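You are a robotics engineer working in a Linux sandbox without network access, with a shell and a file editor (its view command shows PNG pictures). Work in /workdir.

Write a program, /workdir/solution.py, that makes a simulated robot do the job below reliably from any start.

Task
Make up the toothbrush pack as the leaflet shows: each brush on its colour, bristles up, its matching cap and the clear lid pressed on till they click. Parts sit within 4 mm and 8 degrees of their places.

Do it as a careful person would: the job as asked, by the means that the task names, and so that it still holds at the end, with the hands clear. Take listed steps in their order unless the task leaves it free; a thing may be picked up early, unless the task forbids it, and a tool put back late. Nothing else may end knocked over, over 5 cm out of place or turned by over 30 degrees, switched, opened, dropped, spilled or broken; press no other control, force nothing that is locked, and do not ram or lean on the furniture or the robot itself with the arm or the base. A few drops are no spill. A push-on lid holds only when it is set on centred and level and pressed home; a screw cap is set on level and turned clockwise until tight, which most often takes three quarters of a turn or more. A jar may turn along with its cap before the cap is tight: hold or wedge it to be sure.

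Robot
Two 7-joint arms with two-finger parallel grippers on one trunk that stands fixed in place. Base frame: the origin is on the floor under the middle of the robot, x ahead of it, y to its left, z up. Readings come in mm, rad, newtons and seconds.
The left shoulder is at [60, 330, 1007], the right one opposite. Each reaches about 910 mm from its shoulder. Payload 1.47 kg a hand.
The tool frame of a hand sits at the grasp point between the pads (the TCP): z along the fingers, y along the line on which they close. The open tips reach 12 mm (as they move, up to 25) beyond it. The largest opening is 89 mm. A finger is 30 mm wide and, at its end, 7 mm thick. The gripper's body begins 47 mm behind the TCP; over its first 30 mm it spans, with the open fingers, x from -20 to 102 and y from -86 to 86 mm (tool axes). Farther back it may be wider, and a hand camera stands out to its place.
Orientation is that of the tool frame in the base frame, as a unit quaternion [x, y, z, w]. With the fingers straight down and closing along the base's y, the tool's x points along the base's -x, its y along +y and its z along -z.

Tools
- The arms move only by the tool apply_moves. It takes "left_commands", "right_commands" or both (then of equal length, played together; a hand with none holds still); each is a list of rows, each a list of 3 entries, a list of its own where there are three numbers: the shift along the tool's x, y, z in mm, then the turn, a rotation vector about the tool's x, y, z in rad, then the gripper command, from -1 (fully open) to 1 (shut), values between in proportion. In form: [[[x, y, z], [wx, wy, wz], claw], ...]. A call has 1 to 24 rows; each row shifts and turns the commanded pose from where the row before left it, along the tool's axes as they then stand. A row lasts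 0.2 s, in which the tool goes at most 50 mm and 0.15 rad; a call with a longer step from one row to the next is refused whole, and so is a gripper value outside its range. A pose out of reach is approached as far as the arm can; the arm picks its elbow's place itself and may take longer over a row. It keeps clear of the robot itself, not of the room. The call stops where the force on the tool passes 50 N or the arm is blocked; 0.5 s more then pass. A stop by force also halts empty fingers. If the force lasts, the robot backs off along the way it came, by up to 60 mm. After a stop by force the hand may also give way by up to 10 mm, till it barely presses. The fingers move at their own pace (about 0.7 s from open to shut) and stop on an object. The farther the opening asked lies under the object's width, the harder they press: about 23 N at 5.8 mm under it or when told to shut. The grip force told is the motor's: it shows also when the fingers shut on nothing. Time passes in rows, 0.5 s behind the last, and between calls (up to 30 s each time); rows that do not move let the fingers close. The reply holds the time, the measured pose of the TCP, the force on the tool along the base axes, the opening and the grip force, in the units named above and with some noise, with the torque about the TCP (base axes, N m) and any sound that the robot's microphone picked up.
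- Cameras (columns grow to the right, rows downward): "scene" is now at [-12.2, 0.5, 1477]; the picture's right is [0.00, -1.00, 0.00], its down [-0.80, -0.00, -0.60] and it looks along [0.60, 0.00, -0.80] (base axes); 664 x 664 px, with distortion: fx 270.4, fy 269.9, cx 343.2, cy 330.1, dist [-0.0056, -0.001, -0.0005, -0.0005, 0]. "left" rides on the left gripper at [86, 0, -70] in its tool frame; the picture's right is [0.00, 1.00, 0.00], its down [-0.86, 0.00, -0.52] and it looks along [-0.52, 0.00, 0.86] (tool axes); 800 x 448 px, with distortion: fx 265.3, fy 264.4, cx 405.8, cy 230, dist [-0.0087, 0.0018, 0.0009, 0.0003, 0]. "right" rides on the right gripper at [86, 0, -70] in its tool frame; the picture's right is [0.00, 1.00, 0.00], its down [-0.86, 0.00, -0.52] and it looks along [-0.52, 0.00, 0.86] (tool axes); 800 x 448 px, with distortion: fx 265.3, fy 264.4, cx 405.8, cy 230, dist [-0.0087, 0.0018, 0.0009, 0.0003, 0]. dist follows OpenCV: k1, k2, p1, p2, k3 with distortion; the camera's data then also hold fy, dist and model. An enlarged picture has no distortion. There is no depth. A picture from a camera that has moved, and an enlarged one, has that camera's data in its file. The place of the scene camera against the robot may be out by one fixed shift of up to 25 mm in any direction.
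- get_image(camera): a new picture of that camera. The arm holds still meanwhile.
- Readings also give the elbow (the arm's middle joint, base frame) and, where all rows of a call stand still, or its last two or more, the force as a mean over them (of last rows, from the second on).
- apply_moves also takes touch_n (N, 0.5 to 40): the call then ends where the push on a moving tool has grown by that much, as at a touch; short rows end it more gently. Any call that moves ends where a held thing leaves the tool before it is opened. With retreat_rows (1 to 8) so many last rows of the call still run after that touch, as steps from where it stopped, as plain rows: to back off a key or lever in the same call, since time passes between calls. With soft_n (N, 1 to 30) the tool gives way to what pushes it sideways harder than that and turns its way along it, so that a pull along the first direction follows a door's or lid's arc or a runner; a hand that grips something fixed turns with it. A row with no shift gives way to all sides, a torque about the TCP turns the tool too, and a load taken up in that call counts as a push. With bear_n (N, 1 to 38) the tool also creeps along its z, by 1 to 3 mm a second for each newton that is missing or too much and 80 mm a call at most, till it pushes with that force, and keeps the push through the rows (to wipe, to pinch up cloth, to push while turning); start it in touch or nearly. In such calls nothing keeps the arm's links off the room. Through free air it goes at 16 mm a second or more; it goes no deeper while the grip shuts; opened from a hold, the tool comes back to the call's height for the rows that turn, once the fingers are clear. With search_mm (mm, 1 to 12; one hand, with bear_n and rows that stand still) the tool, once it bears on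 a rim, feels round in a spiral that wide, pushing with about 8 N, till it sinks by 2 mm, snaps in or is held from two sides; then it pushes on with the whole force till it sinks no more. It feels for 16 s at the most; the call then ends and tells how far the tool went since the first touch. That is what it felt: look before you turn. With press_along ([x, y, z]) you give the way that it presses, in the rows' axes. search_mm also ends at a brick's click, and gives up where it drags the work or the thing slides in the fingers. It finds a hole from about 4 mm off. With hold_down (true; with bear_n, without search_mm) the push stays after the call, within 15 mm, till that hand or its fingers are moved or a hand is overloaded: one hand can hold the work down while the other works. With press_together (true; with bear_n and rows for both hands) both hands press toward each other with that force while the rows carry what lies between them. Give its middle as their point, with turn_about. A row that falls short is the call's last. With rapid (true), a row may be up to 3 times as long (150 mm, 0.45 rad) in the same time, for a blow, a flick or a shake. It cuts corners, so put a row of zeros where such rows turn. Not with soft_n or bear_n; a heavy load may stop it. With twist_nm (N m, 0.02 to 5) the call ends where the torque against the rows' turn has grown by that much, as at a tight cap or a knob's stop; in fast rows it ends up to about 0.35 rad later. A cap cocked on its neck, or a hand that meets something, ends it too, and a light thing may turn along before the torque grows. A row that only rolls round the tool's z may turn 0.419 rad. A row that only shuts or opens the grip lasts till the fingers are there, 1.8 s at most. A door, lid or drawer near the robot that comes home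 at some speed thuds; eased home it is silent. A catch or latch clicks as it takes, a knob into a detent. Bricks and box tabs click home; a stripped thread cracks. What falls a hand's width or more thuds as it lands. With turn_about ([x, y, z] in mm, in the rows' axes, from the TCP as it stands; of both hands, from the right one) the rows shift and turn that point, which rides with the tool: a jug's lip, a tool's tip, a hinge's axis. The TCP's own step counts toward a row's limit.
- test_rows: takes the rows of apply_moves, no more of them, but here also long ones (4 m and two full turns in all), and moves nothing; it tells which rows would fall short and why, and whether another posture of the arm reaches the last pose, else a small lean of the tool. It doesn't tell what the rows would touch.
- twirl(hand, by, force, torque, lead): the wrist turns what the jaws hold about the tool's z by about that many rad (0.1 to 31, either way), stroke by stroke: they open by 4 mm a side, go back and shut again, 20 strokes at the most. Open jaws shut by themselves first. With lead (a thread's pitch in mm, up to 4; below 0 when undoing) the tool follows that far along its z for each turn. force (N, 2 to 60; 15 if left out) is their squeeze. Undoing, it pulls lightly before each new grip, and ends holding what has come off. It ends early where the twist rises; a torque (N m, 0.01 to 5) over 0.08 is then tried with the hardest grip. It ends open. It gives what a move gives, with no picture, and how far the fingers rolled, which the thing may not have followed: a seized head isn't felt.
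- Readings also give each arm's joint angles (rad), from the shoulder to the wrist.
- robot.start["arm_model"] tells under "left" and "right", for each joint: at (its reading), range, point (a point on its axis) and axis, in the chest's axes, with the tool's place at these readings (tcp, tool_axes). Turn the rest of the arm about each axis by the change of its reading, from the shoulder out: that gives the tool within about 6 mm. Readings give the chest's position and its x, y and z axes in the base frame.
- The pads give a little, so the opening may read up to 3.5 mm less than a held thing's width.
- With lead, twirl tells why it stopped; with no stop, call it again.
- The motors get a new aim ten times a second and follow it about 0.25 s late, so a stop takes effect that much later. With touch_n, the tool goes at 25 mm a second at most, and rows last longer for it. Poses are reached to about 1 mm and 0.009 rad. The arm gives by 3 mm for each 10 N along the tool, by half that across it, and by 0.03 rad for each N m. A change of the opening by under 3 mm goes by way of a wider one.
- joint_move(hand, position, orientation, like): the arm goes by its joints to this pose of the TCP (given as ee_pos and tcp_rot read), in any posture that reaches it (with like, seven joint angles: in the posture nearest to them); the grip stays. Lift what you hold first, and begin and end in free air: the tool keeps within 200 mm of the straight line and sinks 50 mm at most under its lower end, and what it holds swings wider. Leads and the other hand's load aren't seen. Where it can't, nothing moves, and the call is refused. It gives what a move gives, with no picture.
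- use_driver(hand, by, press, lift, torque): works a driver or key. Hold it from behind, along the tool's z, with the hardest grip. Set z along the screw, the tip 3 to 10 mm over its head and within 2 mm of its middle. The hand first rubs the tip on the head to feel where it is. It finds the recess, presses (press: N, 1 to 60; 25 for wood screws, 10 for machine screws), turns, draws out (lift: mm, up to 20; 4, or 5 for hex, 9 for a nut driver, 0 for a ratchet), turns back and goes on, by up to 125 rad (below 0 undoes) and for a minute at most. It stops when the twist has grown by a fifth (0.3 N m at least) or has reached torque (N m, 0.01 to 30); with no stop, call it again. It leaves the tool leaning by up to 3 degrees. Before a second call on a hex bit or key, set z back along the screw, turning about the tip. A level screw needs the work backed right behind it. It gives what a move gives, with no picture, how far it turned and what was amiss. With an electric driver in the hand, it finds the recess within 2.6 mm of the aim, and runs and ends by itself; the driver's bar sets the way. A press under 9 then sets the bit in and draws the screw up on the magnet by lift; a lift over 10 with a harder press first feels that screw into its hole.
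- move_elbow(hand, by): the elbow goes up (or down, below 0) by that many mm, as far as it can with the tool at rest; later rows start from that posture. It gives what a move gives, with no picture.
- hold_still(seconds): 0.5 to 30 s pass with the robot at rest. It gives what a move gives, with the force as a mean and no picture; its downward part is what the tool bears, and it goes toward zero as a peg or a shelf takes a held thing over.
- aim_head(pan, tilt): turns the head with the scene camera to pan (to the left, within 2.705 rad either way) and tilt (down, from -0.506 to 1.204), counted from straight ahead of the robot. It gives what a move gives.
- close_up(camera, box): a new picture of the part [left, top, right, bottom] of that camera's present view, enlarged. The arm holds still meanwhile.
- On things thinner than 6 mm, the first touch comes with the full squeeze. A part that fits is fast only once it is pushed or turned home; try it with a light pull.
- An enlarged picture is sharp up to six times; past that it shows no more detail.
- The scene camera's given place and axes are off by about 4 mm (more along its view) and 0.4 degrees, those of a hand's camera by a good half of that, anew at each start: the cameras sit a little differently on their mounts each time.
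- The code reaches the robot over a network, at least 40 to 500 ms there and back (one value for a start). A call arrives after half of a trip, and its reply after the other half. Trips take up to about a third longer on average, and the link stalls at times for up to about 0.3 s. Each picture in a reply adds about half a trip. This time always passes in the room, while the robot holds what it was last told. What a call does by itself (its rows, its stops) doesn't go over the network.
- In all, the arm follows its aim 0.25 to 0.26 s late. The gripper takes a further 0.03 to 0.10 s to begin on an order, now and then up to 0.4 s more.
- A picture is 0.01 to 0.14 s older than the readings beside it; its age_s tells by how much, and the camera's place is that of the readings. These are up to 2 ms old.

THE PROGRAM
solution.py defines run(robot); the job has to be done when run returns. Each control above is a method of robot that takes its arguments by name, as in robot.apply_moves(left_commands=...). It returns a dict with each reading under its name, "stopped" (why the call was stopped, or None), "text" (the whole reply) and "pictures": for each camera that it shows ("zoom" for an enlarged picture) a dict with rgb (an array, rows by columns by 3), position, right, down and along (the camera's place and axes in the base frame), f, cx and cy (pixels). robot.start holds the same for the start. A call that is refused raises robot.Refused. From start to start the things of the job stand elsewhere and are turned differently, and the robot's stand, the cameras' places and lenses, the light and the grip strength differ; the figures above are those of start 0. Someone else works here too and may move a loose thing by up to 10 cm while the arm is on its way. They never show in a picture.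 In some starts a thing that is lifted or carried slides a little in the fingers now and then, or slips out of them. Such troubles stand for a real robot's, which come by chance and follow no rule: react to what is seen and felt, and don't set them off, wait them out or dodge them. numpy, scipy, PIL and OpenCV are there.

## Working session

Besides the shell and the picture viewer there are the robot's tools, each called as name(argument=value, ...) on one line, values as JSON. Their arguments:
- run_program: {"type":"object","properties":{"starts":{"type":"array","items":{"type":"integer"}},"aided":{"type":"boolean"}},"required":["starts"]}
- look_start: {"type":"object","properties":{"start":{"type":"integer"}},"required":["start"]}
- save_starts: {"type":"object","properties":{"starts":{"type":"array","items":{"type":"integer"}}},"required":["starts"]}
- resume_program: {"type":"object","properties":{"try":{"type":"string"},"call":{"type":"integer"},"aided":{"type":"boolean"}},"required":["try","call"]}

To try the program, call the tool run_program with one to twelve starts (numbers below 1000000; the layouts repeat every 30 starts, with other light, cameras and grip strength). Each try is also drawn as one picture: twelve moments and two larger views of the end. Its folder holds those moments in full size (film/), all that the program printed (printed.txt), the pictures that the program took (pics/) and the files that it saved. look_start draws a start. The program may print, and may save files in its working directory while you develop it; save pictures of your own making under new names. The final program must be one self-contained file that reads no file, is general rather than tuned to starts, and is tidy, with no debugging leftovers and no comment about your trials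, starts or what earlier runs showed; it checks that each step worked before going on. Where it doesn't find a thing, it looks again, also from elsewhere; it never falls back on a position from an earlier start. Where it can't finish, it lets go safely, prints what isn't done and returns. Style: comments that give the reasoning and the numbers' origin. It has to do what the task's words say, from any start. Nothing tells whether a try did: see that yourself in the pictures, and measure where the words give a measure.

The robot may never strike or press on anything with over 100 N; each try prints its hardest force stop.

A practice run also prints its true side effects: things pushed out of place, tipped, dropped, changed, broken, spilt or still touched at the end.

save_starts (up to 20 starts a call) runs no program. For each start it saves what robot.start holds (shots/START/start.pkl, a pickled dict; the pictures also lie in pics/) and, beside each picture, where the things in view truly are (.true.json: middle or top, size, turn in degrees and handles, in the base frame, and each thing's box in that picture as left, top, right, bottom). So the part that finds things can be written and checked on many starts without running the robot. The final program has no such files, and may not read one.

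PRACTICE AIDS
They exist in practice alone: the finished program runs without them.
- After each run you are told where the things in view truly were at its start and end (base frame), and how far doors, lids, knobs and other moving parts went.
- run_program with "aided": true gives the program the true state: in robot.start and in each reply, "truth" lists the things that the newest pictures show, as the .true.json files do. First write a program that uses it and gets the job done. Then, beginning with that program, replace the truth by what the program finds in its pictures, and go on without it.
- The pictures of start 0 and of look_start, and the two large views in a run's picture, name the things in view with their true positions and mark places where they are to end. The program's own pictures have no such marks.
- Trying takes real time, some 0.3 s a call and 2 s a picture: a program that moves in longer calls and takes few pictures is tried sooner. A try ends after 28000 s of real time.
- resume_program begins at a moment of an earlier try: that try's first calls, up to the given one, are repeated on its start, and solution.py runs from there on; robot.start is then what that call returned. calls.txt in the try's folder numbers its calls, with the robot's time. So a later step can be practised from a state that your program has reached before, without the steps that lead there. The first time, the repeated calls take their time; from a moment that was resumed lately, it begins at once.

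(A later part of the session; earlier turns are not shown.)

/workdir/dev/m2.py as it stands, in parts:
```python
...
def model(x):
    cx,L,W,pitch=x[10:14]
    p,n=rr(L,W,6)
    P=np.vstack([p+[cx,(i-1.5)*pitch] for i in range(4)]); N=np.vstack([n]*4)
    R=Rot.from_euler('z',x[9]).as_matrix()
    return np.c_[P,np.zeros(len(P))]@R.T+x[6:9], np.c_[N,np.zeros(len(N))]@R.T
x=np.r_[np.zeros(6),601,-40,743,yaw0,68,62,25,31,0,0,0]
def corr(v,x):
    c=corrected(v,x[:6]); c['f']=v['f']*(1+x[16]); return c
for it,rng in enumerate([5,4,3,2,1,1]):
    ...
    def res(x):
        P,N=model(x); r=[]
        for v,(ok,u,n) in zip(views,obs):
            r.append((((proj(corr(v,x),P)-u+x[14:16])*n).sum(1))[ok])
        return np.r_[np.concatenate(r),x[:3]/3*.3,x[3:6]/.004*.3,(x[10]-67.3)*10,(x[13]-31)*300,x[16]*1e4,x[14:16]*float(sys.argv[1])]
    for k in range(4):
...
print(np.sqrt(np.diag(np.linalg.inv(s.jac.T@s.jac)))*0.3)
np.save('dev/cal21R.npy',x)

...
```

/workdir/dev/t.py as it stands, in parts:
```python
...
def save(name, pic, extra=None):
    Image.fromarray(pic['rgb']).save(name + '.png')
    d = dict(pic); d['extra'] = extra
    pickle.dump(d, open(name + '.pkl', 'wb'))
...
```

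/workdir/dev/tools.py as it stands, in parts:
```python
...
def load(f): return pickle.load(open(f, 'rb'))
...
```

View /workdir/m1.png

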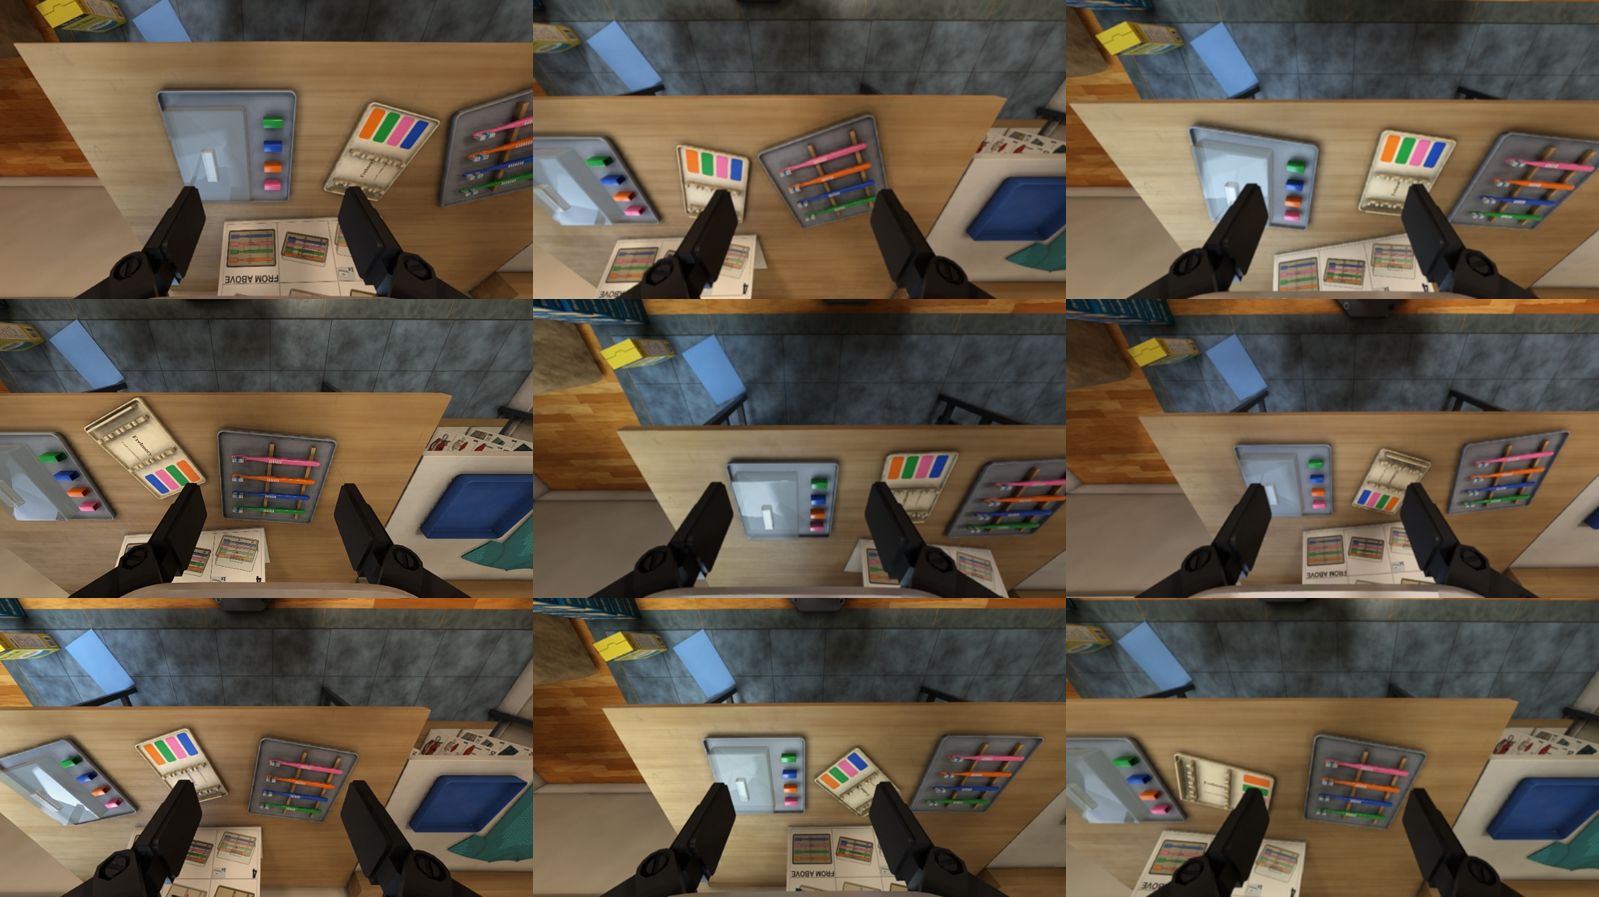

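```bash
cd /workdir; python3 - <<'EOF'
s=open('dev/m2.py').read()
s=s.replace("x=np.r_[np.zeros(6),601,-40,743,yaw0,68,62,25,31,0,0,0]","x=np.r_[np.zeros(6),601,-40,743,yaw0,68,62,25,31,0,0,0,0,0,0,0,0]")
s=s.replace("c['f']=v['f']*(1+x[16]); return c","c['f']=v['f']*(1+x[16]); c['fy']=c['f']*(1+x[17]); c['cx']=v['cx']+x[18]*v['f']/265; c['cy']=v['cy']+x[19]*v['f']/265; return c")
s=s.replace("R=Rot.from_euler('z',x[9]).as_matrix()","R=Rot.from_euler('xyz',[x[20],x[21],x[9]]).as_matrix()")
s=s.replace("x[16]*1e4,","x[16:22]*np.array(eval(sys.argv[3])),").replace("(x[13]-31)*300","(x[13]-31)*0.1")
s=s.replace("np.save('dev/cal21R.npy',x)","print(x[16:]*[100,100,1,1,57.3,57.3])")
open('dev/m2b.py','w').write(s)
EOF
for w in "[1,1e5,1e3,1e3,1e5,1e5]" "[1,1,1e3,1e3,1e5,1e5]" "[1,1,.01,.01,1e5,1e5]" "[1e5,1e5,1e3,1e3,1,1]" "[1,1,.01,.01,1,1]"; do echo $w; python3 dev/m2b.py 0.01 both $w | tail -12 | sed -n '1p;3p' ; done
```

```text
[1,1e5,1e3,1e3,1e5,1e5]
[-1.32  0.25 -1.37] [-0.19  0.06  0.18] [601.99 -40.22 744.6 ] 78.14000110494594 [67.3  61.67 25.13 31.08 -0.36 -0.58 -0.01  0.   -0.    0.   -0.   -0.  ] 0.31819003759092596 1194
[-0.64  0.   -0.    0.   -0.   -0.  ]
[1,1,1e3,1e3,1e5,1e5]
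[-1.5  -0.04 -1.56] [-0.12  0.    0.38] [601.97 -40.07 744.6 ] 77.94595308159147 [67.3  61.84 25.17 31.12 -0.63 -1.57 -0.01  0.   -0.   -0.   -0.    0.  ] 0.2899161744142783 1092
[-0.78  0.35 -0.   -0.   -0.    0.  ]
[1,1,.01,.01,1e5,1e5]
[-1.43  0.16 -2.22] [-0.09 -0.21  0.2 ] [601.96 -40.03 744.57] 78.06584909326124 [67.3  61.76 25.18 31.14 -0.11 -1.69 -0.01  0.   -1.43  0.09 -0.    0.  ] 0.26481934302988724 1091
[-0.58  0.38 -1.43  0.09 -0.    0.  ]
[1e5,1e5,1e3,1e3,1,1]
[-1.3   0.24 -1.32] [-0.09  0.05  0.15] [601.82 -40.62 744.69] 78.10069392192855 [67.3  61.28 24.97 30.88 -0.49 -0.55 -0.    0.   -0.    0.   -0.    0.  ] 0.3295251797813949 1182
[-0.    0.   -0.    0.   -0.09  0.04]
[1,1,.01,.01,1,1]
[-1.35  0.06 -2.08] [-0.14 -0.21  0.17] [601.89 -40.16 744.73] 78.0658654047684 [67.3  61.65 25.11 31.06 -0.02 -1.84 -0.    0.   -1.48  0.44 -0.    0.  ] 0.26299146956016367 1076
[-0.44  0.35 -1.48  0.44 -0.1   0.13]
```

```bash
cd /workdir; cat > dev/a_geo.py <<'EOF'
import cv2
import numpy as np
from scipy.ndimage import map_coordinates, uniform_filter1d
from scipy.spatial.transform import Rotation

# ---------------------------------------------------------------- geometry (mm, rad)

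X, Y, Z = np.eye(3)


def turn(vector):
    return Rotation.from_rotvec(vector).as_matrix()


def turn_vector(matrix):
    return Rotation.from_matrix(matrix).as_rotvec()


def wrap(angle):
    return (angle + np.pi) % (2 * np.pi) - np.pi


def unit(vectors):
    return vectors / np.maximum(np.linalg.norm(vectors, axis=-1, keepdims=True), 1e-9)


class Pose:
    """A rigid frame. `a @ b` chains two frames, `a(points)` carries points out of frame a."""

    def __init__(self, p=(0, 0, 0), R=None):
        self.p = np.array(p, float)
        self.R = np.eye(3) if R is None else np.array(R, float)

    @staticmethod
    def flat(p, yaw):
        return Pose(p, turn(yaw * Z))

    def __matmul__(self, other):
        return Pose(self(other.p), self.R @ other.R)

    def __call__(self, points):
        return np.asarray(points, float) @ self.R.T + self.p

    def inv(self):
        return Pose(-self.p @ self.R, self.R.T)

    def shifted(self, shift):
        """Moved along the outer frame's axes."""
        return Pose(self.p + shift, self.R)

    def nudged(self, six):
        """Shifted along and turned about its own axes."""
        return self @ Pose(six[:3], turn(six[3:]))

    def six(self):
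        return np.r_[self.p, turn_vector(self.R)]

    def distance(self, other):
        """(mm, rad) between two frames."""
        six = (self.inv() @ other).six()
        return np.linalg.norm(six[:3]), np.linalg.norm(six[3:])

    @property
    def yaw(self):
        return np.arctan2(self.R[1, 0], self.R[0, 0])


def grid(xs, ys, zs):
    return np.stack(np.meshgrid(xs, ys, zs, indexing="ij"), -1).reshape(-1, 3).astype(float)


def corners(half_sizes):
    return grid(*[(-h, h) for h in half_sizes])

EOF
cat > dev/b_view.py <<'EOF'

# ---------------------------------------------------------------- pictures

# Middle hue and its half range in degrees, and the least saturation. Wood has a hue near
# orange but stays under a saturation of 0.62; the trays are bluish but stay under 0.35.
COLOURS = {"orange": (21, 14, 0.68), "green": (132, 32, 0.40),
           "pink": (338, 26, 0.27), "blue": (222, 16, 0.50)}


class View:
    """A picture with its camera. `mount` corrects how the camera sits on the hand."""

    def __init__(self, picture, mount=None):
        self.rgb = np.ascontiguousarray(picture["rgb"])
        axes = np.array([picture["right"], picture["down"], picture["along"]], float).T
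        self.told = Pose(picture["position"], Rotation.from_matrix(axes).as_matrix())
        self.camera = self.told if mount is None else self.told.nudged(mount)
        self.f = np.array([picture["f"], picture.get("fy") or picture["f"]], float)
        self.centre = np.array([picture["cx"], picture["cy"]], float)
        self.size = np.array(self.rgb.shape[1::-1])
        self.smooth = cv2.GaussianBlur(self.rgb.astype(np.float32), (0, 0), 0.7)
        self.hue, self.sat, self.val = cv2.split(cv2.cvtColor(self.smooth, cv2.COLOR_RGB2HSV))
        self.masks = {}

    def project(self, points, camera=None):
        """Pixels of base-frame points. Lens distortion is left out: enlarged pictures have
        none, and in whole ones, used for coarse finding alone, it is under 3 px."""
        local = (camera or self.camera).inv()(points)
        return local[..., :2] / np.maximum(local[..., 2:], 1.0) * self.f + self.centre

    def hit(self, pixels, height):
        """Where the rays through these pixels meet the level plane at that height."""
        flat = (np.asarray(pixels, float) - self.centre) / self.f
        rays = np.concatenate([flat, np.ones_like(flat[..., :1])], -1) @ self.camera.R.T
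        return self.camera.p + rays * (height - self.camera.p[2]) / np.minimum(rays[..., 2:], -1e-3)

    def shows(self, pixels, margin=1):
        return ((pixels >= margin) & (pixels <= self.size - 1 - margin)).all(-1)

    def mask(self, name):
        """1 where the picture has that colour, else 0."""
        if name not in self.masks:
            hue, sat, val = self.hue, self.sat, self.val
            if name in COLOURS:
                middle, spread, least = COLOURS[name]
                mask = (abs((hue - middle + 180) % 360 - 180) < spread) & (sat > least) & (sat * val > 18)
            elif name == "vivid":
                mask = sum(self.mask(colour) for colour in COLOURS) > 0
            elif name == "pale":        # the base's cream, a brush's white ribs and bristles
                mask = (sat < 0.42) & (val > 110) & (self.mask("vivid") == 0)
            elif name == "finger":      # the gripper is nearly black
                mask = (val < 55) & (sat * val < 18)
            else:                       # "warm": the wooden table, and the base too
                mask = (hue > 18) & (hue < 80) & (sat > 0.12) & (val > 40) & (self.mask("vivid") == 0)
            self.masks[name] = mask.astype(np.float32)
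        return self.masks[name]

    @staticmethod
    def sample(image, pixels):
        return map_coordinates(image, [pixels[..., 1], pixels[..., 0]], order=1, mode="nearest")

    def share(self, name, points):
        """The share of these points that has that colour, of those that are in sight."""
        pixels = self.project(points)
        seen = self.shows(pixels) & (self.sample(self.mask("finger"), pixels) < 0.5)
        return float(self.sample(self.mask(name), pixels)[seen].mean()) if seen.any() else 0.0

EOF
cat > dev/c_model.py <<'EOF'

# ---------------------------------------------------------------- the parts
# All sizes were measured on enlarged hand-camera pictures. A shape's edges(eye) lists, for an
# eye given in the shape's own frame, groups of (points, outward directions, tangents, the
# colour inside, the colour outside or None for any other).

class Base:
    """The pack's base. Origin: the middle of its printed floor; x runs toward the brush heads."""
    HALF = np.array([107.0, 73.0])
    FLOOR = 4.0                                   # printed floor over the table
    RIM = 5.5                                     # the rim's top over the floor
    SEAT = 9.3                                    # a brush lies this high over the floor
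    TEETH = 16.4                                  # top of the clips and of the tail wall
    RIBS = (-72.0, 5.8)                           # x of the two rows of clips
    TAIL_WALL = -97.0
    LANES = 31.0 * np.array([-1.5, -0.5, 0.5, 1.5])
    PATCH_X, PATCH_HALF = 67.3, np.array([30.75, 12.5])

    def __init__(self, order):
        self.order = list(order)                  # the lanes' colours, along y

    def lane(self, colour):
        return self.LANES[self.order.index(colour)]

    def edges(self, eye):
        a, b = self.PATCH_HALF                    # the corners are rounded over 6 mm
        sides = grid(np.linspace(6 - a, a - 6, 12), (-b, b), [0])
        ends = grid((-a, a), np.linspace(6 - b, b - 6, 8), [0])
        outward = np.vstack([np.sign(sides * Y), np.sign(ends * X)])
        return [(np.vstack([sides, ends]) + [self.PATCH_X, y, 0], outward, np.cross(Z, outward), colour, "pale")
                for colour, y in zip(self.order, self.LANES)]


class Brush:
    """Origin: halfway along it, in the middle of the handle; x toward the head, z the bristles' way."""
    HALF_LENGTH, HALF_WIDTH, HALF_HEIGHT = 92.5, 6.0, 5.0
    # x, half width, half height and the height of the middle of its cross sections
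    SECTIONS = np.array([[-92.5, 3.0, 2.6, 0], [-88.5, 5.4, 4.6, 0], [-72, 5.9, 5.0, 0], [16, 6.0, 5.0, 0],
                         [42, 3.1, 2.8, 0], [57, 3.0, 2.6, 0], [66, 5.5, 2.5, -1.5], [87, 5.5, 2.5, -1.5],
                         [92.5, 3.2, 2.0, -1.5]])
    STRIPES, STRIPE_HALF = 1.5 + 3.85 * np.arange(-3, 4), 0.8      # the white ribs on its back
    TUFTS = grid(np.linspace(68, 89, 8), (-3.1, 0, 3.1), [11.0])   # the bristles' tips

    def __init__(self, colour):
        self.colour = colour

    def rings(self, xs):
        angle = np.linspace(0, 2 * np.pi, 48, endpoint=False)
        # The sections are rounded rectangles: superellipses of the third power.
        c, s = (np.sign(v) * abs(v) ** (2 / 3) for v in (np.cos(angle), np.sin(angle)))
        w, h, m = (np.interp(xs, self.SECTIONS[:, 0], column)[:, None] for column in self.SECTIONS.T[1:])
        return np.stack([xs[:, None] + 0 * c, w * c, m + h * s], -1)

    def edges(self, eye):
        xs = np.arange(-91.0, 65, 2.0)            # farther on the bristles hide the outline
        rays = self.rings(xs) - eye
        across = unit(np.cross(X, -eye))
        bearing = (rays @ across) / (rays @ unit(-eye * (Y + Z)))
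        groups = []
        for side in (-1, 1):
            line = self.rings(xs)[np.arange(len(xs)), (side * bearing).argmax(1)]
            groups.append((line, np.tile(side * across, (len(xs), 1)), np.gradient(line, axis=0), self.colour, None))
        tail = self.rings(np.array([-self.HALF_LENGTH]))[0]
        rays = tail - eye
        last = tail[(rays[:, 0] / (rays @ unit(-eye * (Y + Z)))).argmin()]
        tail = last - (last @ across) * across + np.outer(np.linspace(-1, 1, 5), across)
        groups.append((tail, np.tile(-X, (5, 1)), np.tile(across, (5, 1)), self.colour, None))
        return groups


class Box:
    """A box with rounded edges, about its middle."""

    def __init__(self, half, radius, colour):
        self.half, self.colour = np.array(half, float), colour
        ball = unit(grid(*[np.linspace(0, 1, 4)] * 3)[1:])
        self.cloud = np.vstack([(self.half - radius + radius * ball) * sign for sign in corners((1, 1, 1))])

    def outline(self, eye):
        """The corners of its outline as seen from the eye, in turn."""
        ahead = unit(-eye)
        u = unit(np.cross(ahead, np.eye(3)[abs(ahead).argmin()]))
        rays = self.cloud - eye
        flat = np.c_[rays @ u, rays @ np.cross(ahead, u)] / (rays @ ahead)[:, None]
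        return self.cloud[cv2.convexHull(1000 * flat.astype(np.float32), returnPoints=False)[:, 0]]

    def edges(self, eye):
        ring = self.outline(eye)
        points, tangents = [], []
        for a, b in zip(ring, np.roll(ring, -1, 0)):
            count = int(np.linalg.norm(b - a) / (self.half.max() / 18))
            if count >= 4:                        # the straight sides alone
                points.append(a + np.outer((np.arange(count) + 0.5) / count, b - a))
                tangents.append(np.tile(unit(b - a), (count, 1)))
        points, tangents = np.vstack(points), np.vstack(tangents)
        outward = unit(np.cross(tangents, points - eye))
        outward *= np.sign((outward * points).sum(1))[:, None]
        return [(points, outward, tangents, self.colour, None)]


class Cap(Box):
    """x runs from its open mouth to its closed end, as it sits on a brush; z is its 20 mm side."""
    HALF = np.array([18.0, 8.0, 10.0])

    def __init__(self, colour):
        super().__init__(self.HALF, 2.0, colour)


# ---------------------------------------------------------------- fitting shapes to pictures

def find_edges(view, pose, shape, reach):
    """Looks up to `reach` mm to both sides of the shape's outline for its edges in the picture.
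    Gives the shape's points, the pixels found, the edges' normals and how many points were in sight."""
    found, in_sight = [], 0
    for points, outward, tangents, inside, outside in shape.edges(pose.inv()(view.camera.p)):
        pixels = view.project(pose(points))
        along = unit(view.project(pose(points + 0.2 * unit(tangents))) - pixels)
        normals = np.c_[-along[:, 1], along[:, 0]]
        step = ((view.project(pose(points + 0.2 * outward)) - pixels) * normals).sum(1)
        normals *= np.sign(step)[:, None]
        px_per_mm = np.median(abs(step)) / 0.2
        side = int(np.clip(px_per_mm, 2, 8))      # each side of an edge is judged over about 1 mm
        half = int(np.ceil(reach * px_per_mm)) + side + 3
        offsets = np.arange(-half, half + 1.0)
        lines = pixels[:, None] + offsets[None, :, None] * normals[:, None]
        fingers = view.sample(view.mask("finger"), lines)
        seen = view.shows(pixels, side + 3) & (fingers[:, half - side:half + side + 1].mean(1) < 0.4)
        in_sight += seen.sum()

        def mean(profile, shift):
            return np.roll(uniform_filter1d(profile, side, axis=1, mode="nearest"), shift, 1)

        colours = np.stack([view.sample(view.smooth[..., c], lines) for c in range(3)], -1)
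        slope = np.linalg.norm(np.gradient(colours, axis=1), axis=-1)
        own = view.sample(view.mask(inside), lines)
        other = view.sample(view.mask(outside), lines) if outside else (1 - own) * (1 - fingers)
        score = mean(own, side // 2 + 1) * mean(other, -(side // 2 + 1)) * view.shows(lines, side + 2)
        score[:, :side + 2] = score[:, -side - 2:] = 0
        best = (score * (1 - 0.3 * abs(offsets) / half)).argmax(1)
        rows = np.arange(len(points))
        good = seen & (score[rows, best] > 0.55)
        # The masks' border shifts with shading; the steepest change of colour next to it doesn't.
        peak = (slope * (abs(offsets - offsets[best][:, None]) <= 3)).argmax(1)
        weight = np.maximum(slope - 0.5 * slope[rows, peak][:, None], 0) * (abs(offsets - offsets[peak][:, None]) <= 3)
        at = (weight * offsets).sum(1) / np.maximum(weight.sum(1), 1e-9)
        found.append(np.c_[points, pixels + at[:, None] * normals, normals][good])
    found = np.vstack(found)
    return found[:, :3], found[:, 3:5], found[:, 5:], in_sight


def edge_misses(view, pose, edges, camera=None):
    """How far, in mm across the line of sight, the shape's points lie from the edges found."""
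    points, pixels, normals, _ = edges
    camera = camera or view.camera
    placed = pose(points)
    depth = (placed - camera.p) @ camera.R[:, 2]
    return ((view.project(placed, camera) - pixels) * normals).sum(1) * depth / view.f[0]


def robust_solve(misses, values, spreads, tolerance, rounds=3):
    """Gauss-Newton on misses(values), with a prior of these spreads about zero. Misses of
    more than the tolerance count less and less (Cauchy weights)."""
    spreads = np.asarray(spreads, float)
    for _ in range(rounds):
        now = misses(values)
        slopes = np.stack([(misses(values + 1e-4 * e) - now) / 1e-4 for e in np.eye(len(values))], 1)
        weights = 1 / (tolerance ** 2 + now ** 2) / 4     # neighbouring points err alike
        values = values - np.linalg.solve(slopes.T @ (slopes * weights[:, None]) + np.diag(spreads ** -2),
                                          slopes.T @ (weights * now) + values / spreads ** 2)
    return values


def fit(shape, guess, views, spreads, reach=4.0):
    """Fits the shape's pose to the views. `spreads` tell how unsure the guess is along and about
    its own axes. Gives the pose and the share of the outline in sight that lies on edges."""
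    six = np.zeros(6)
    while True:
        edges = [find_edges(view, guess.nudged(six), shape, reach) for view in views]
        if sum(len(e[0]) for e in edges) < 12:
            return guess, 0.0

        def misses(values):
            pose = guess.nudged(values)
            return np.concatenate([edge_misses(view, pose, e) for view, e in zip(views, edges)])

        six = robust_solve(misses, six, spreads, max(0.15, reach / 4))
        if reach < 0.7:
            return guess.nudged(six), (abs(misses(six)) < 0.5).sum() / sum(e[3] for e in edges)
        reach *= 0.6


def calibrate(base, guess, views):
    """Finds how a hand's camera really sits, from views of the resting base out of several
    directions. Gives the mount's correction, the base's pose and each view's middle miss in mm."""
    # The mount is told to about 2 mm and 0.22 degrees; the base lies level; each reading
    # of the camera's place has a noise of its own of about 0.1 mm.
    spreads = [2, 2, 3] + [0.004] * 3 + [10, 10, 10, 0.002, 0.002, 0.1] + [0.12] * 3 * len(views)
    values = np.zeros(len(spreads))

    def cameras(values):
        return [view.told.nudged(values[:6]).shifted(noise) for view, noise in zip(views, values[12:].reshape(-1, 3))]

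    def each(values):
        pose = guess.nudged(values[6:12])
        return [edge_misses(view, pose, e, camera) for view, e, camera in zip(views, edges, cameras(values))]

    # Each view is first fitted by itself, so that its edges are the right ones.
    edges = [find_edges(view, fit(base, guess, [view], [6, 6, 6, 0.01, 0.01, 0.05], 6)[0], base, 0.8) for view in views]
    for tolerance in (2, 0.5, 0.15):
        values = robust_solve(lambda v: np.concatenate(each(v)), values, spreads, tolerance)
    values[12:] = 0
    errors = [np.median(abs(m)) if len(m) > 40 else np.inf for m in each(values)]
    return values[:6], guess.nudged(values[6:12]), errors

EOF
cat > dev/t1.py <<'EOF'
import pickle, time
np.set_printoptions(precision=2, suppress=True, linewidth=160)
L=lambda r,n: pickle.load(open(f'runs/{r}_start21/{n}.pkl','rb'))
base=Base(['blue','pink','green','orange'])
A=[View(L('005',f'v{i}_z')) for i in range(6)]; B=[View(L('004',n)) for n in ['base_top_z','base_side_z','base_end_z']]
for vs in (A,B,A+B,[A[0],A[1],A[2],A[4]],[A[0],A[2],A[3]]):
    t=time.time(); m,p,e=calibrate(base,Pose.flat([601,-40,744],np.radians(78)),vs); print(m[:3],np.degrees(m[3:]),p.p,np.degrees(p.yaw).round(2),np.array(e),round(time.time()-t,2))
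m,p,e=calibrate(base,Pose.flat([601,-40,744],np.radians(78)),A+B)
for v in A+B:
    v.camera=v.told.nudged(m); q,s=fit(base,p,[v],[5,5,5,.002,.002,.1]); print((p.inv()@q).six()*[1,1,1,57,57,57],round(s,2))
vs=[View(L('004',n),m) for n in ['cap_top_z','cap_end_z','cap_end2_z']]
for v in [vs,vs[:1],vs[1:2],vs[2:]]:
    q,s=fit(Cap('green'),Pose.flat([608,-217,754],-np.pi/2),v,[5,5,5,.002,.002,.1]); print(q.p,np.degrees(q.yaw).round(2),s)
vs=[View(L('004',n)) for n in ['brush_top_z','brush_side_z']]
for v in [vs,vs[:1],vs[1:2]]:
    q,s=fit(Brush('pink'),Pose.flat([583,240,760],np.radians(-84)),v,[5,5,5,.002,.002,.1],6); print(q.p,np.degrees(q.yaw).round(2),s)
    print(edge_misses(v[0],q,find_edges(v[0],q,Brush('pink'),1))[::3])
EOF
cat dev/a_geo.py dev/b_view.py dev/c_model.py dev/t1.py > dev/t.py; python3 dev/t.py
```

```text
[-1.05  0.19 -2.28] [-0.22  0.02  0.16] [601.83 -40.45 744.91] 78.08 [0.2  0.15 0.11 0.07 0.1  0.04] 0.7
[-1.27  0.25 -2.21] [-0.29  0.11 -0.01] [602.17 -40.46 744.86] 78.26 [0.05 0.07 0.04] 0.35
[-1.13  0.03 -2.09] [-0.24  0.07  0.06] [601.89 -40.42 744.68] 78.18 [0.21 0.19 0.13 0.05 0.07 0.03 0.1  0.15 0.23] 0.68
[-1.04  0.68 -2.69] [-0.2   0.09  0.01] [601.9  -40.45 745.47] 78.24 [0.13 0.13 0.07 0.07] 0.27
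[-0.82  0.11 -2.12] [-0.24 -0.07  0.1 ] [601.62 -40.49 744.65] 78.12 [0.05 0.05 0.04] 0.21
[ 0.    0.34  0.22  0.02 -0.01 -0.01] 1.0
[-0.15 -0.18  0.13 -0.01 -0.   -0.  ] 1.0
[ 0.02  0.15  0.18  0.   -0.01  0.03] 1.0
[-0.27 -0.04 -0.   -0.04  0.04  0.01] 1.0
[ 0.32 -0.07 -0.13 -0.01  0.05  0.02] 1.0
[ 0.24 -0.02 -0.12  0.01  0.07 -0.  ] 1.0
[ 0.09  0.08  0.1   0.02  0.01 -0.01] 1.0
[ 0.1   0.04  0.17  0.01 -0.03 -0.01] 1.0
[-0.09 -0.17 -0.23 -0.01  0.01  0.  ] 1.0
[ 608.27 -217.48  754.68] -89.2 0.8134556574923547
[ 608.33 -217.48  755.45] -89.94 1.0
[ 607.75 -214.6   756.8 ] -89.95 1.0
[ 608.47 -218.93  756.07] -89.82 0.925
[585.25 242.48 759.58] -84.11 0.8850931677018633
[-0.37 -0.09 -0.02  0.09  0.02 -0.04 -0.05 -0.07 -0.05 -0.11 -0.03 -0.09 -0.06 -0.08 -0.1  -0.05 -0.04 -0.07  0.04  0.12  0.04  0.1   0.15  0.06  0.05  0.22
  0.08 -0.23 -0.03 -0.14 -0.16 -0.14 -0.1  -0.13 -0.09 -0.12 -0.04 -0.08 -0.03  0.05  0.07  0.29  0.36  0.46  0.33  0.43  0.3   0.49  0.22  0.21]
[585.29 241.83 760.46] -84.16 0.9006211180124224
[-0.52 -0.1  -0.07  0.1  -0.02 -0.06 -0.06 -0.06 -0.06 -0.03 -0.05 -0.07 -0.   -0.1  -0.04 -0.01  0.01  0.17  0.23  0.27  0.17  0.25  0.19  0.12 -0.09 -0.03
 -0.09  0.03 -0.03 -0.11 -0.1  -0.1  -0.09 -0.07 -0.05 -0.03 -0.05 -0.03  0.01  0.04  0.21  0.38  0.51  0.38  0.39  0.29  0.29  0.18  0.03  0.04]
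[587.72 243.83 757.29] -84.01 0.8633540372670807
[-0.23 -0.25  0.96  0.19  0.01  0.19 -0.02  0.02  0.17  0.28  0.22  0.22  0.18  0.25 -0.    0.22 -0.01 -0.18  0.03 -0.1  -0.14  0.22  0.16  1.03 -0.02 -0.2
 -0.04  0.07  0.13  0.03  0.04  0.02  0.05  0.1   0.04  0.02  0.06  0.08  0.09  0.05 -0.07  0.1   0.05 -0.07  0.09  0.05 -0.03 -0.27 -0.02]
```

```bash
cd /workdir; cat > dev/d_hand.py <<'EOF'

# ---------------------------------------------------------------- the hands

OPEN = 89.0                        # the largest opening
TIP = 24.5                         # the finger tips beyond the TCP at the small openings used here
FINGER_HALF = 15.0                 # half a finger's width
CAMERA = np.array([86.0, 0, -70])  # the hand camera in the tool frame
SIGHT = np.array([-0.52, 0, 0.86])  # the way it looks
# From the arm model: the wrist joint lies 247 mm behind the TCP and 76 mm off the tool's axis,
# and 649 mm from the shoulder when the arm is straight.
WRIST_BACK, WRIST_OFF, STRAIGHT = 247.0, 76.0, 649.0


class Trouble(Exception):
    """A step did not go as planned; the caller looks again and retries."""


def fingers_down(point, heading=0.0, pitch=0.0, roll=0.0):
    """The tool with the middle of its finger tips at the point and its camera's side toward the
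    heading. A pitch above 0 leans the wrist away from that side, a roll leans it sideways."""
    R = turn(heading * Z) @ turn(roll * X) @ np.diag([1.0, -1, -1]) @ turn(pitch * Y)
    return Pose(point - TIP * R[:, 2], R)


def heading_of(tool):
    return np.arctan2(tool.R[0, 1], -tool.R[1, 1])


class Hand:
    def __init__(self, robot, side):
        self.robot, self.side = robot, side
        self.sign = 1 if side == "left" else -1
        chest = Pose(robot.start["chest position"], np.transpose(robot.start["chest axes"]))
        self.shoulder = chest(robot.start["arm_model"][side]["point"][0])
        self.mount = None
        self.read(robot.start)
        self.aim = self.pose           # rows count from the commanded pose, so it is kept book of
        self.claw = 1 - 2 * self.gap / OPEN

    def read(self, reply):
        def get(name):
            return reply[f"{self.side}_{name}"]
        self.pose = Pose(get("ee_pos"), Rotation.from_quat(get("tcp_rot")).as_matrix())
        self.gap, self.joints = get("finger_gap"), np.array(get("joint angles"))
        self.force = np.array(reply.get(f"{self.side}_mean force", get("ft_force")))
        self.text = reply["text"]
        return reply

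    def stretch(self, tool):
        """How far the wrist joint is from the shoulder with the tool there."""
        local = tool.R.T @ (tool.p - self.shoulder) - WRIST_BACK * Z
        return np.hypot(np.hypot(local[0], local[1]) - WRIST_OFF, local[2])

    def twist(self, tool):
        """About where the last joint stands with the tool there: 0 with the camera on the side
        away from the shoulder. It can't pass +-3.05."""
        local = tool.R.T @ (tool.p - self.shoulder) - WRIST_BACK * Z
        return -np.arctan2(local[1], local[0]) * -1

    def reaches(self, tool, spare=8.0):
        return self.stretch(tool) < STRAIGHT - spare and abs(self.twist(tool)) < 2.8

    def send(self, poses, **options):
        """One row for each pose. Gives why the rows were stopped, or None."""
        for first in range(0, len(poses), 24):
            rows = []
            for pose in poses[first:first + 24]:
                step = (self.aim.inv() @ pose).six()
                rows.append([step[:3].tolist(), step[3:].tolist(), float(np.clip(self.claw, -1, 1))])
                self.aim = pose
            reply = self.read(self.robot.apply_moves(**{f"{self.side}_commands": rows}, **options))
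            why = reply["stopped"] or ("out of reach" if "out of reach" in self.text else None)
            if why or "bear_n" in options:
                self.aim = self.pose
            if why:
                return why
        return None

    def path(self, start, goal, step, pivot=TIP * Z):
        """Poses that take the pivot along a straight line, by at most `step` mm a row, easing in
        and out. The tool turns the way round that keeps the last joint off its stop."""
        swing = wrap(heading_of(goal) - heading_of(start))
        swing += 2 * np.pi * np.round((self.twist(goal) - self.twist(start) - swing) / (2 * np.pi))
        rest = turn_vector((turn(swing * Z) @ start.R).T @ goal.R)
        a, b = start(pivot), goal(pivot)
        angle = abs(swing) + np.linalg.norm(rest)
        length = np.linalg.norm(b - a) + angle * np.linalg.norm(pivot)
        count = int(np.ceil(1.3 * max(length / step, angle / min(0.14, step / 100), 0.1)))
        poses = []
        for t in np.arange(1, count + 1) / count:
            t -= 0.28 * np.sin(2 * np.pi * t) / (2 * np.pi)
            R = turn(t * swing * Z) @ start.R @ turn(t * rest)
            poses.append(Pose(a + t * (b - a) - R @ pivot, R))
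        return poses

    def try_move(self, *goals, step=45.0, **options):
        poses = [self.aim]
        for goal in goals:
            poses += self.path(poses[-1], goal, step)
        return self.send(poses[1:], **options)

    def move(self, *goals, **options):
        why = self.try_move(*goals, **options)
        if why:
            raise Trouble(f"the {self.side} hand was stopped: {why}")

    def settle(self, goal, within=0.25):
        """Poses are reached to about 1 mm only, so what the readings show is added to the aim."""
        for _ in range(4):
            shift, angle = self.pose.distance(goal)
            if shift < within and angle < within / 100 or shift > 10:
                break
            self.send([self.aim @ self.pose.inv() @ goal] * 2)
        self.aim = goal

    def open_to(self, gap):
        self.claw = 1 - 2 * gap / OPEN
        self.send([self.aim])

    def rest(self, seconds=0.5):
        self.read(self.robot.hold_still(seconds=seconds))

    def viewpoint(self, target, distance, heading, pitch):
        """The tool pose that has the target in the camera's clear part, above the fingers."""
        R = fingers_down(np.zeros(3), heading, pitch).R
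        return Pose(target - R @ (CAMERA + distance * turn(0.3 * Y) @ SIGHT), R)

    def look(self, points=None):
        """A picture from this hand: whole, or enlarged round the points."""
        if points is None:
            reply = self.read(self.robot.get_image(camera=self.side))
            return View(reply["pictures"][self.side], self.mount)
        lens = self.robot.start["pictures"][self.side]
        size = np.array(lens["rgb"].shape[1::-1], float)
        local = (self.pose.inv()(points) - CAMERA) @ np.c_[Y, np.cross(SIGHT, Y), SIGHT]
        pixels = np.clip(local[:, :2] / np.maximum(local[:, 2:], 1) * lens["f"] + [lens["cx"], lens["cy"]], 0, size)
        # The box has the picture's own shape; past six times there is no more detail.
        half = size / 2 * np.clip((np.ptp(pixels, axis=0) / size).max(), 1 / 6, 1)
        middle = np.clip((pixels.min(0) + pixels.max(0)) / 2, half, size - half)
        box = np.round(np.r_[middle - half, middle + half]).astype(int).tolist()
        reply = self.read(self.robot.close_up(camera=self.side, box=box))
        return View(reply["pictures"]["zoom"], self.mount)

EOF
cat > dev/t1.py <<'EOF'
import pickle
class Rb: pass
for s in (0,2,7,9):
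    r=Rb(); r.start=pickle.load(open(f'shots/{s}/start.pkl','rb'))
    for side in ('left','right'):
        h=Hand(r,side); print(side,h.joints[6],round(h.twist(h.pose),2),round(h.stretch(h.pose)),heading_of(h.pose))
h=Hand(r,'right')
t=fingers_down(np.array([603,-70,880.]),np.pi-1.5); print(h.twist(t),heading_of(t))
t=fingers_down(np.array([603,-70,880.]),np.pi+0.9,0.3); print(h.twist(t),heading_of(t))
EOF
cat dev/a_geo.py dev/b_view.py dev/c_model.py dev/d_hand.py dev/t1.py > dev/t.py; python3 dev/t.py
```

```text
left 2.307 2.34 419 3.141592653589793
right -2.478 2.68 453 3.1395926542564596
left 2.328 2.36 420 3.141592653589793
right 2.41 -2.42 515 3.141592653589793
left -2.484 -2.51 455 3.141592653589793
right -2.435 2.8 443 3.1395926542564596
left -2.536 -2.87 438 3.141592653589793
right -2.449 2.93 507 3.141592653589793
1.1948682565646722 1.6415926535897931
-2.6978597104675015 -2.241592653589793
```

```bash
cd /workdir; python3 - <<'EOF'
s=open('dev/d_hand.py').read()
s=s.replace("return -np.arctan2(local[1], local[0]) * -1","return np.arctan2(local[1], local[0])")
s=s.replace('''    def settle(self, goal''','''    def swing_to(self, goal):
        """Goes by the joints, into the plain posture with the elbow up."""
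        away = goal.p - self.shoulder
        like = [-self.sign * np.arctan2(away[1], away[0]), 0.3, 0, 1.8, 0, 1.2, self.sign * self.twist(goal)]
        self.read(self.robot.joint_move(hand=self.side, position=goal.p.tolist(), like=[float(q) for q in like],
                                        orientation=Rotation.from_matrix(goal.R).as_quat().tolist()))
        self.aim = goal

    def settle(self, goal''')
open('dev/d_hand.py','w').write(s)
EOF
cat > dev/dbg.py <<'EOF'

import pickle, time
np.set_printoptions(precision=2, suppress=True, linewidth=170)
_N = [0]
def keep(view, name, **extra):
    _N[0] += 1
    pickle.dump(dict(jpg=cv2.imencode('.png', view.rgb[..., ::-1])[1], told=(view.told.p, view.told.R), cam=(view.camera.p, view.camera.R), f=view.f, c=view.centre, **extra), open(f'{_N[0]:03d}_{name}.pkl', 'wb'))
    cv2.imwrite(f'{_N[0]:03d}_{name}.jpg', view.rgb[..., ::-1])
def six(p): return p.six() * [1, 1, 1, 57.3, 57.3, 57.3]
def extra_lines(text): return [l for l in text.split('\n') if not l.startswith(('left_', 'right_', 'chest', 'head pan', 'clock')) and 'allow a turn' not in l]
EOF
cat > dev/e1.py <<'EOF'

def truth(robot, name):
    t = {t['name']: t for t in robot.start['truth']}[name]
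    return np.array(t['centre']), np.radians(t['yaw'])

def lean(hand, make):
    for roll in np.arange(0, 0.4, 0.02):
        for s in (1, -1):
            if hand.reaches(make(s * roll)): return s * roll

def calib(hand, base, bp):
    h = -np.pi / 2 * hand.sign
    views = []
    for dist, dh, pitch in ((300, 0, 0.3), (170, 0, 0.3), (220, -1.2 * hand.sign, -0.1), (220, 1.3 * hand.sign, 0.1)):
        t = hand.viewpoint(bp([67, 0, 0]), dist, h + dh, pitch)
        print(hand.side, 'view', t.p, hand.stretch(t), hand.twist(t))
        if not hand.reaches(t): continue
        hand.move(t); e0 = six(t.inv() @ hand.pose); hand.rest(); print('  err', e0, six(t.inv() @ hand.pose), hand.joints)
        views.append(hand.look(bp(corners((45, 72, 0)) + [67, 0, 0]))); keep(views[-1], 'cal' + hand.side)
    hand.mount, p, e = calibrate(base, bp, views)
    print(hand.mount * [1,1,1,57,57,57], p.p, np.degrees(p.yaw), e)
    return p

def run(robot):
    t0 = time.time()
    L, R = Hand(robot, 'left'), Hand(robot, 'right')
    park = lambda h: fingers_down(np.array([430, 380 * h.sign, 950]), -np.pi / 2 * h.sign)
    L.swing_to(park(L)); R.swing_to(park(R))
    base = Base(['blue', 'pink', 'green', 'orange'])
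    c, y = truth(robot, 'toothbrush pack base'); bp = Pose.flat(c - [0, 0, 6], y)
    bR = calib(R, base, bp); R.move(park(R))
    bL = calib(L, base, bp)
    for colour in ('pink', 'orange', 'blue', 'green'):
        c, y = truth(robot, colour + ' toothbrush'); g = Pose.flat(c - [0, 0, 3], y + np.pi / 2)
        br = Brush(colour)
        roll = lean(L, lambda r: fingers_down(g([-33, 0, -5]), g.yaw, 0.1, r))
        pre = fingers_down(g([0, 0, 80]), g.yaw, 0.1, roll); pre = pre.shifted(-X * max(0, L.stretch(pre) - 635))
        L.claw = 1 - 60 / OPEN
        L.move(pre); v = L.look(g(corners((110, 25, 10)))); keep(v, 'brush')
        g, s = fit(br, g, [v], [5, 5, 3, .002, .002, .1], 6); print(colour, 'roll', roll, g.p, np.degrees(g.yaw), s)
        gr = fingers_down(g([-33, 0, -6]), g.yaw, 0.1, roll)
        L.move(gr.nudged([0, 0, -30, 0, 0, 0]), gr, step=25); print(six(gr.inv() @ L.pose)); L.settle(gr); print(six(gr.inv() @ L.pose))
        L.open_to(0); print('gap', L.gap, L.force, L.joints)
        held = L.pose.inv() @ g
        v = L.look(g(corners((110, 25, 10)))); keep(v, 'gripped', tool=(L.pose.p, L.pose.R))
        q, s = fit(br, g, [v], [3, 3, 3, .002, .03, .03], 3); print(' gripped', six(g.inv() @ q), s)
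        L.move(gr.nudged([0, 0, -45, 0, 0, 0]), step=20)
        held = Pose(held.p, fingers_down(np.zeros(3), 0, 0.1, 0).R.T)
        seat = bL @ Pose([-1.5, base.lane(colour), Base.SEAT + 5])
        L.move(seat.shifted(45 * Z) @ held.inv(), step=30)
        L.move(seat.shifted(16 * Z) @ held.inv(), step=20); L.rest()
        v = L.look(bL(corners((70, 70, 0)) + [30, 0, 0])); keep(v, 'hover', tool=(L.pose.p, L.pose.R))
        b2, s = fit(base, bL, [v], [3, 3, 1, .002, .002, .03], 3); print(' base', six(bL.inv() @ b2), s)
        q, s = fit(br, L.pose @ held, [v], [3, 3, 3, .002, .03, .03], 3); print(' held', six(held.inv() @ L.pose.inv() @ q), s)
        L.settle(seat.shifted(9 * Z) @ held.inv(), 0.25) if L.try_move(seat.shifted(9 * Z) @ held.inv()) is None else 0
        for dz in (6, 3, 1, 0, -1, -2, -3, -4, -5):
            L.send([seat.shifted(dz * Z) @ held.inv()] * 3)
            print('  dz', dz, six(seat.inv() @ L.pose @ held), L.force, extra_lines(L.text))
            if L.force[2] > 14: break
        L.move(seat @ held.inv())
        L.open_to(22); L.move(L.aim.shifted(80 * Z + bL.R[:, 0] * 35), step=25); L.rest()
        v = L.look(bL(corners((110, 70, 0)))); keep(v, 'placed')
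        b2, s = fit(base, bL, [v], [3, 3, 1, .002, .002, .03], 3); print(' base', six(bL.inv() @ b2), s)
        q, s = fit(br, seat, [v], [3, 3, 3, .002, .03, .03], 3); print(' seated', six(seat.inv() @ q), s)
    L.move(park(L))
    print('bR', bR.p, bR.yaw, R.mount.tolist(), 'bL', bL.p, bL.yaw, L.mount.tolist(), time.time() - t0)
EOF
cat dev/a_geo.py dev/b_view.py dev/c_model.py dev/d_hand.py dev/dbg.py dev/e1.py > solution.py
```

```text
(no output)
```

run_program(starts=[2], aided=true)

```text
start 2: the program crashed; ended at 15 s after 5 calls; force stops 0; side effects: none; picture: runs/006_start2/film.png
truly, at the start (base frame, mm): toothbrush pack base middle [646.0, -26.0, 750.0], turned -87.0 degrees; blue toothbrush middle [750.0, 290.0, 763.0], turned 178.0 degrees; pink toothbrush middle [650.0, 294.0, 763.0], turned 178.0 degrees; green toothbrush middle [800.0, 287.0, 763.0], turned 178.0 degrees; orange toothbrush middle [700.0, 292.0, 763.0], turned 178.0 degrees; blue brush cap middle [708.0, -217.0, 754.0], turned 180.0 degrees; pink brush cap middle [808.0, -217.0, 754.0], turned 180.0 degrees; green brush cap middle [658.0, -217.0, 754.0], turned 180.0 degrees; orange brush cap middle [758.0, -217.0, 754.0], turned 180.0 degrees; pack lid middle [733.0, -334.0, 769.0], turned 0.0 degrees
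truly, at the end (base frame, mm): toothbrush pack base middle [646.0, -26.0, 750.0], turned -87.0 degrees; blue toothbrush middle [750.0, 290.0, 763.0], turned 178.0 degrees; pink toothbrush middle [650.0, 294.0, 763.0], turned 178.0 degrees; green toothbrush middle [800.0, 287.0, 763.0], turned 178.0 degrees; orange toothbrush middle [700.0, 292.0, 763.0], turned 178.0 degrees; blue brush cap middle [708.0, -217.0, 754.0], turned 180.0 degrees; pink brush cap middle [808.0, -217.0, 754.0], turned 180.0 degrees; green brush cap middle [658.0, -217.0, 754.0], turned 180.0 degrees; orange brush cap middle [758.0, -217.0, 754.0], turned 180.0 degrees; pack lid middle [733.0, -334.0, 769.0], turned 0.0 degrees; cap tray middle [733.0, -297.0, 747.0], turned -90.0 degrees; toothbrush tray middle [725.0, 289.0, 747.0], turned -92.0 degrees; toothbrush pack leaflet middle [1024.0, 13.0, 873.0], turned -80.0 degrees
right view [ 649.51 -171.31  952.73] 549.4275127633833 1.3448744861265236
  err [ 1.02 -0.01 -0.91 -0.01 -0.12  0.08] [-0.11  0.29 -0.31 -0.01 -0.12  0.08] [ 0.06  0.45  0.13  1.52  0.26  1.14 -1.5 ]
Traceback (most recent call last):
  File "solution.py", line 547, in run
    bR = calib(R, base, bp); R.move(park(R))
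  File "solution.py", line 535, in calib
    views.append(hand.look(bp(corners((45, 72, 0)) + [67, 0, 0]))); keep(views[-1], 'cal' + hand.side)
                 ~~~~~~~~~^^^^^^^^^^^^^^^^^^^^^^^^^^^^^^^^^^^^^^^
  File "solution.py", line 504, in look
    reply = self.read(self.robot.close_up(camera=self.side, box=box))
  File "solution.py", line 398, in read
    self.pose = Pose(get("ee_pos"), Rotation.from_quat(get("tcp_rot")).as_matrix())
                     ~~~^^^^^^^^^^
  File "solution.py", line 397, in get
    return reply[f"{self.side}_{name}"]
           ~~~~~^^^^^^^^^^^^^^^^^^^^^^^
KeyError: 'right_ee_pos'
```

```bash
cd /workdir; cat runs/006*/printed.txt | cut -c1-220
```

```text
right view [ 649.51 -171.31  952.73] 549.4275127633833 1.3448744861265236
  err [ 1.02 -0.01 -0.91 -0.01 -0.12  0.08] [-0.11  0.29 -0.31 -0.01 -0.12  0.08] [ 0.06  0.45  0.13  1.52  0.26  1.14 -1.5 ]
Traceback (most recent call last):
  File "solution.py", line 547, in run
    bR = calib(R, base, bp); R.move(park(R))
  File "solution.py", line 535, in calib
    views.append(hand.look(bp(corners((45, 72, 0)) + [67, 0, 0]))); keep(views[-1], 'cal' + hand.side)
                 ~~~~~~~~~^^^^^^^^^^^^^^^^^^^^^^^^^^^^^^^^^^^^^^^
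  File "solution.py", line 504, in look
    reply = self.read(self.robot.close_up(camera=self.side, box=box))
  File "solution.py", line 398, in read
    self.pose = Pose(get("ee_pos"), Rotation.from_quat(get("tcp_rot")).as_matrix())
                     ~~~^^^^^^^^^^
  File "solution.py", line 397, in get
    return reply[f"{self.side}_{name}"]
           ~~~~~^^^^^^^^^^^^^^^^^^^^^^^
KeyError: 'right_ee_pos'
```

```bash
cd /workdir; python3 - <<'EOF'
s=open('dev/d_hand.py').read()
s=s.replace("""            reply = self.read(self.robot.get_image(camera=self.side))
            return View(reply["pictures"][self.side], self.mount)""","""            return View(self.robot.get_image(camera=self.side)["pictures"][self.side], self.mount)""")
s=s.replace("""        reply = self.read(self.robot.close_up(camera=self.side, box=box))
        return View(reply["pictures"]["zoom"], self.mount)""","""        return View(self.robot.close_up(camera=self.side, box=box)["pictures"]["zoom"], self.mount)""")
s=s.replace("""        return self.send(poses[1:], **options)""","""        # The arm lags; three more rows let it come to rest before a reading or a picture.
        return self.send(poses[1:] + [goal] * (0 if options else 3), **options)""")
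open('dev/d_hand.py','w').write(s)
EOF
cat dev/a_geo.py dev/b_view.py dev/c_model.py dev/d_hand.py dev/dbg.py dev/e1.py > solution.py
```

```text
(no output)
```

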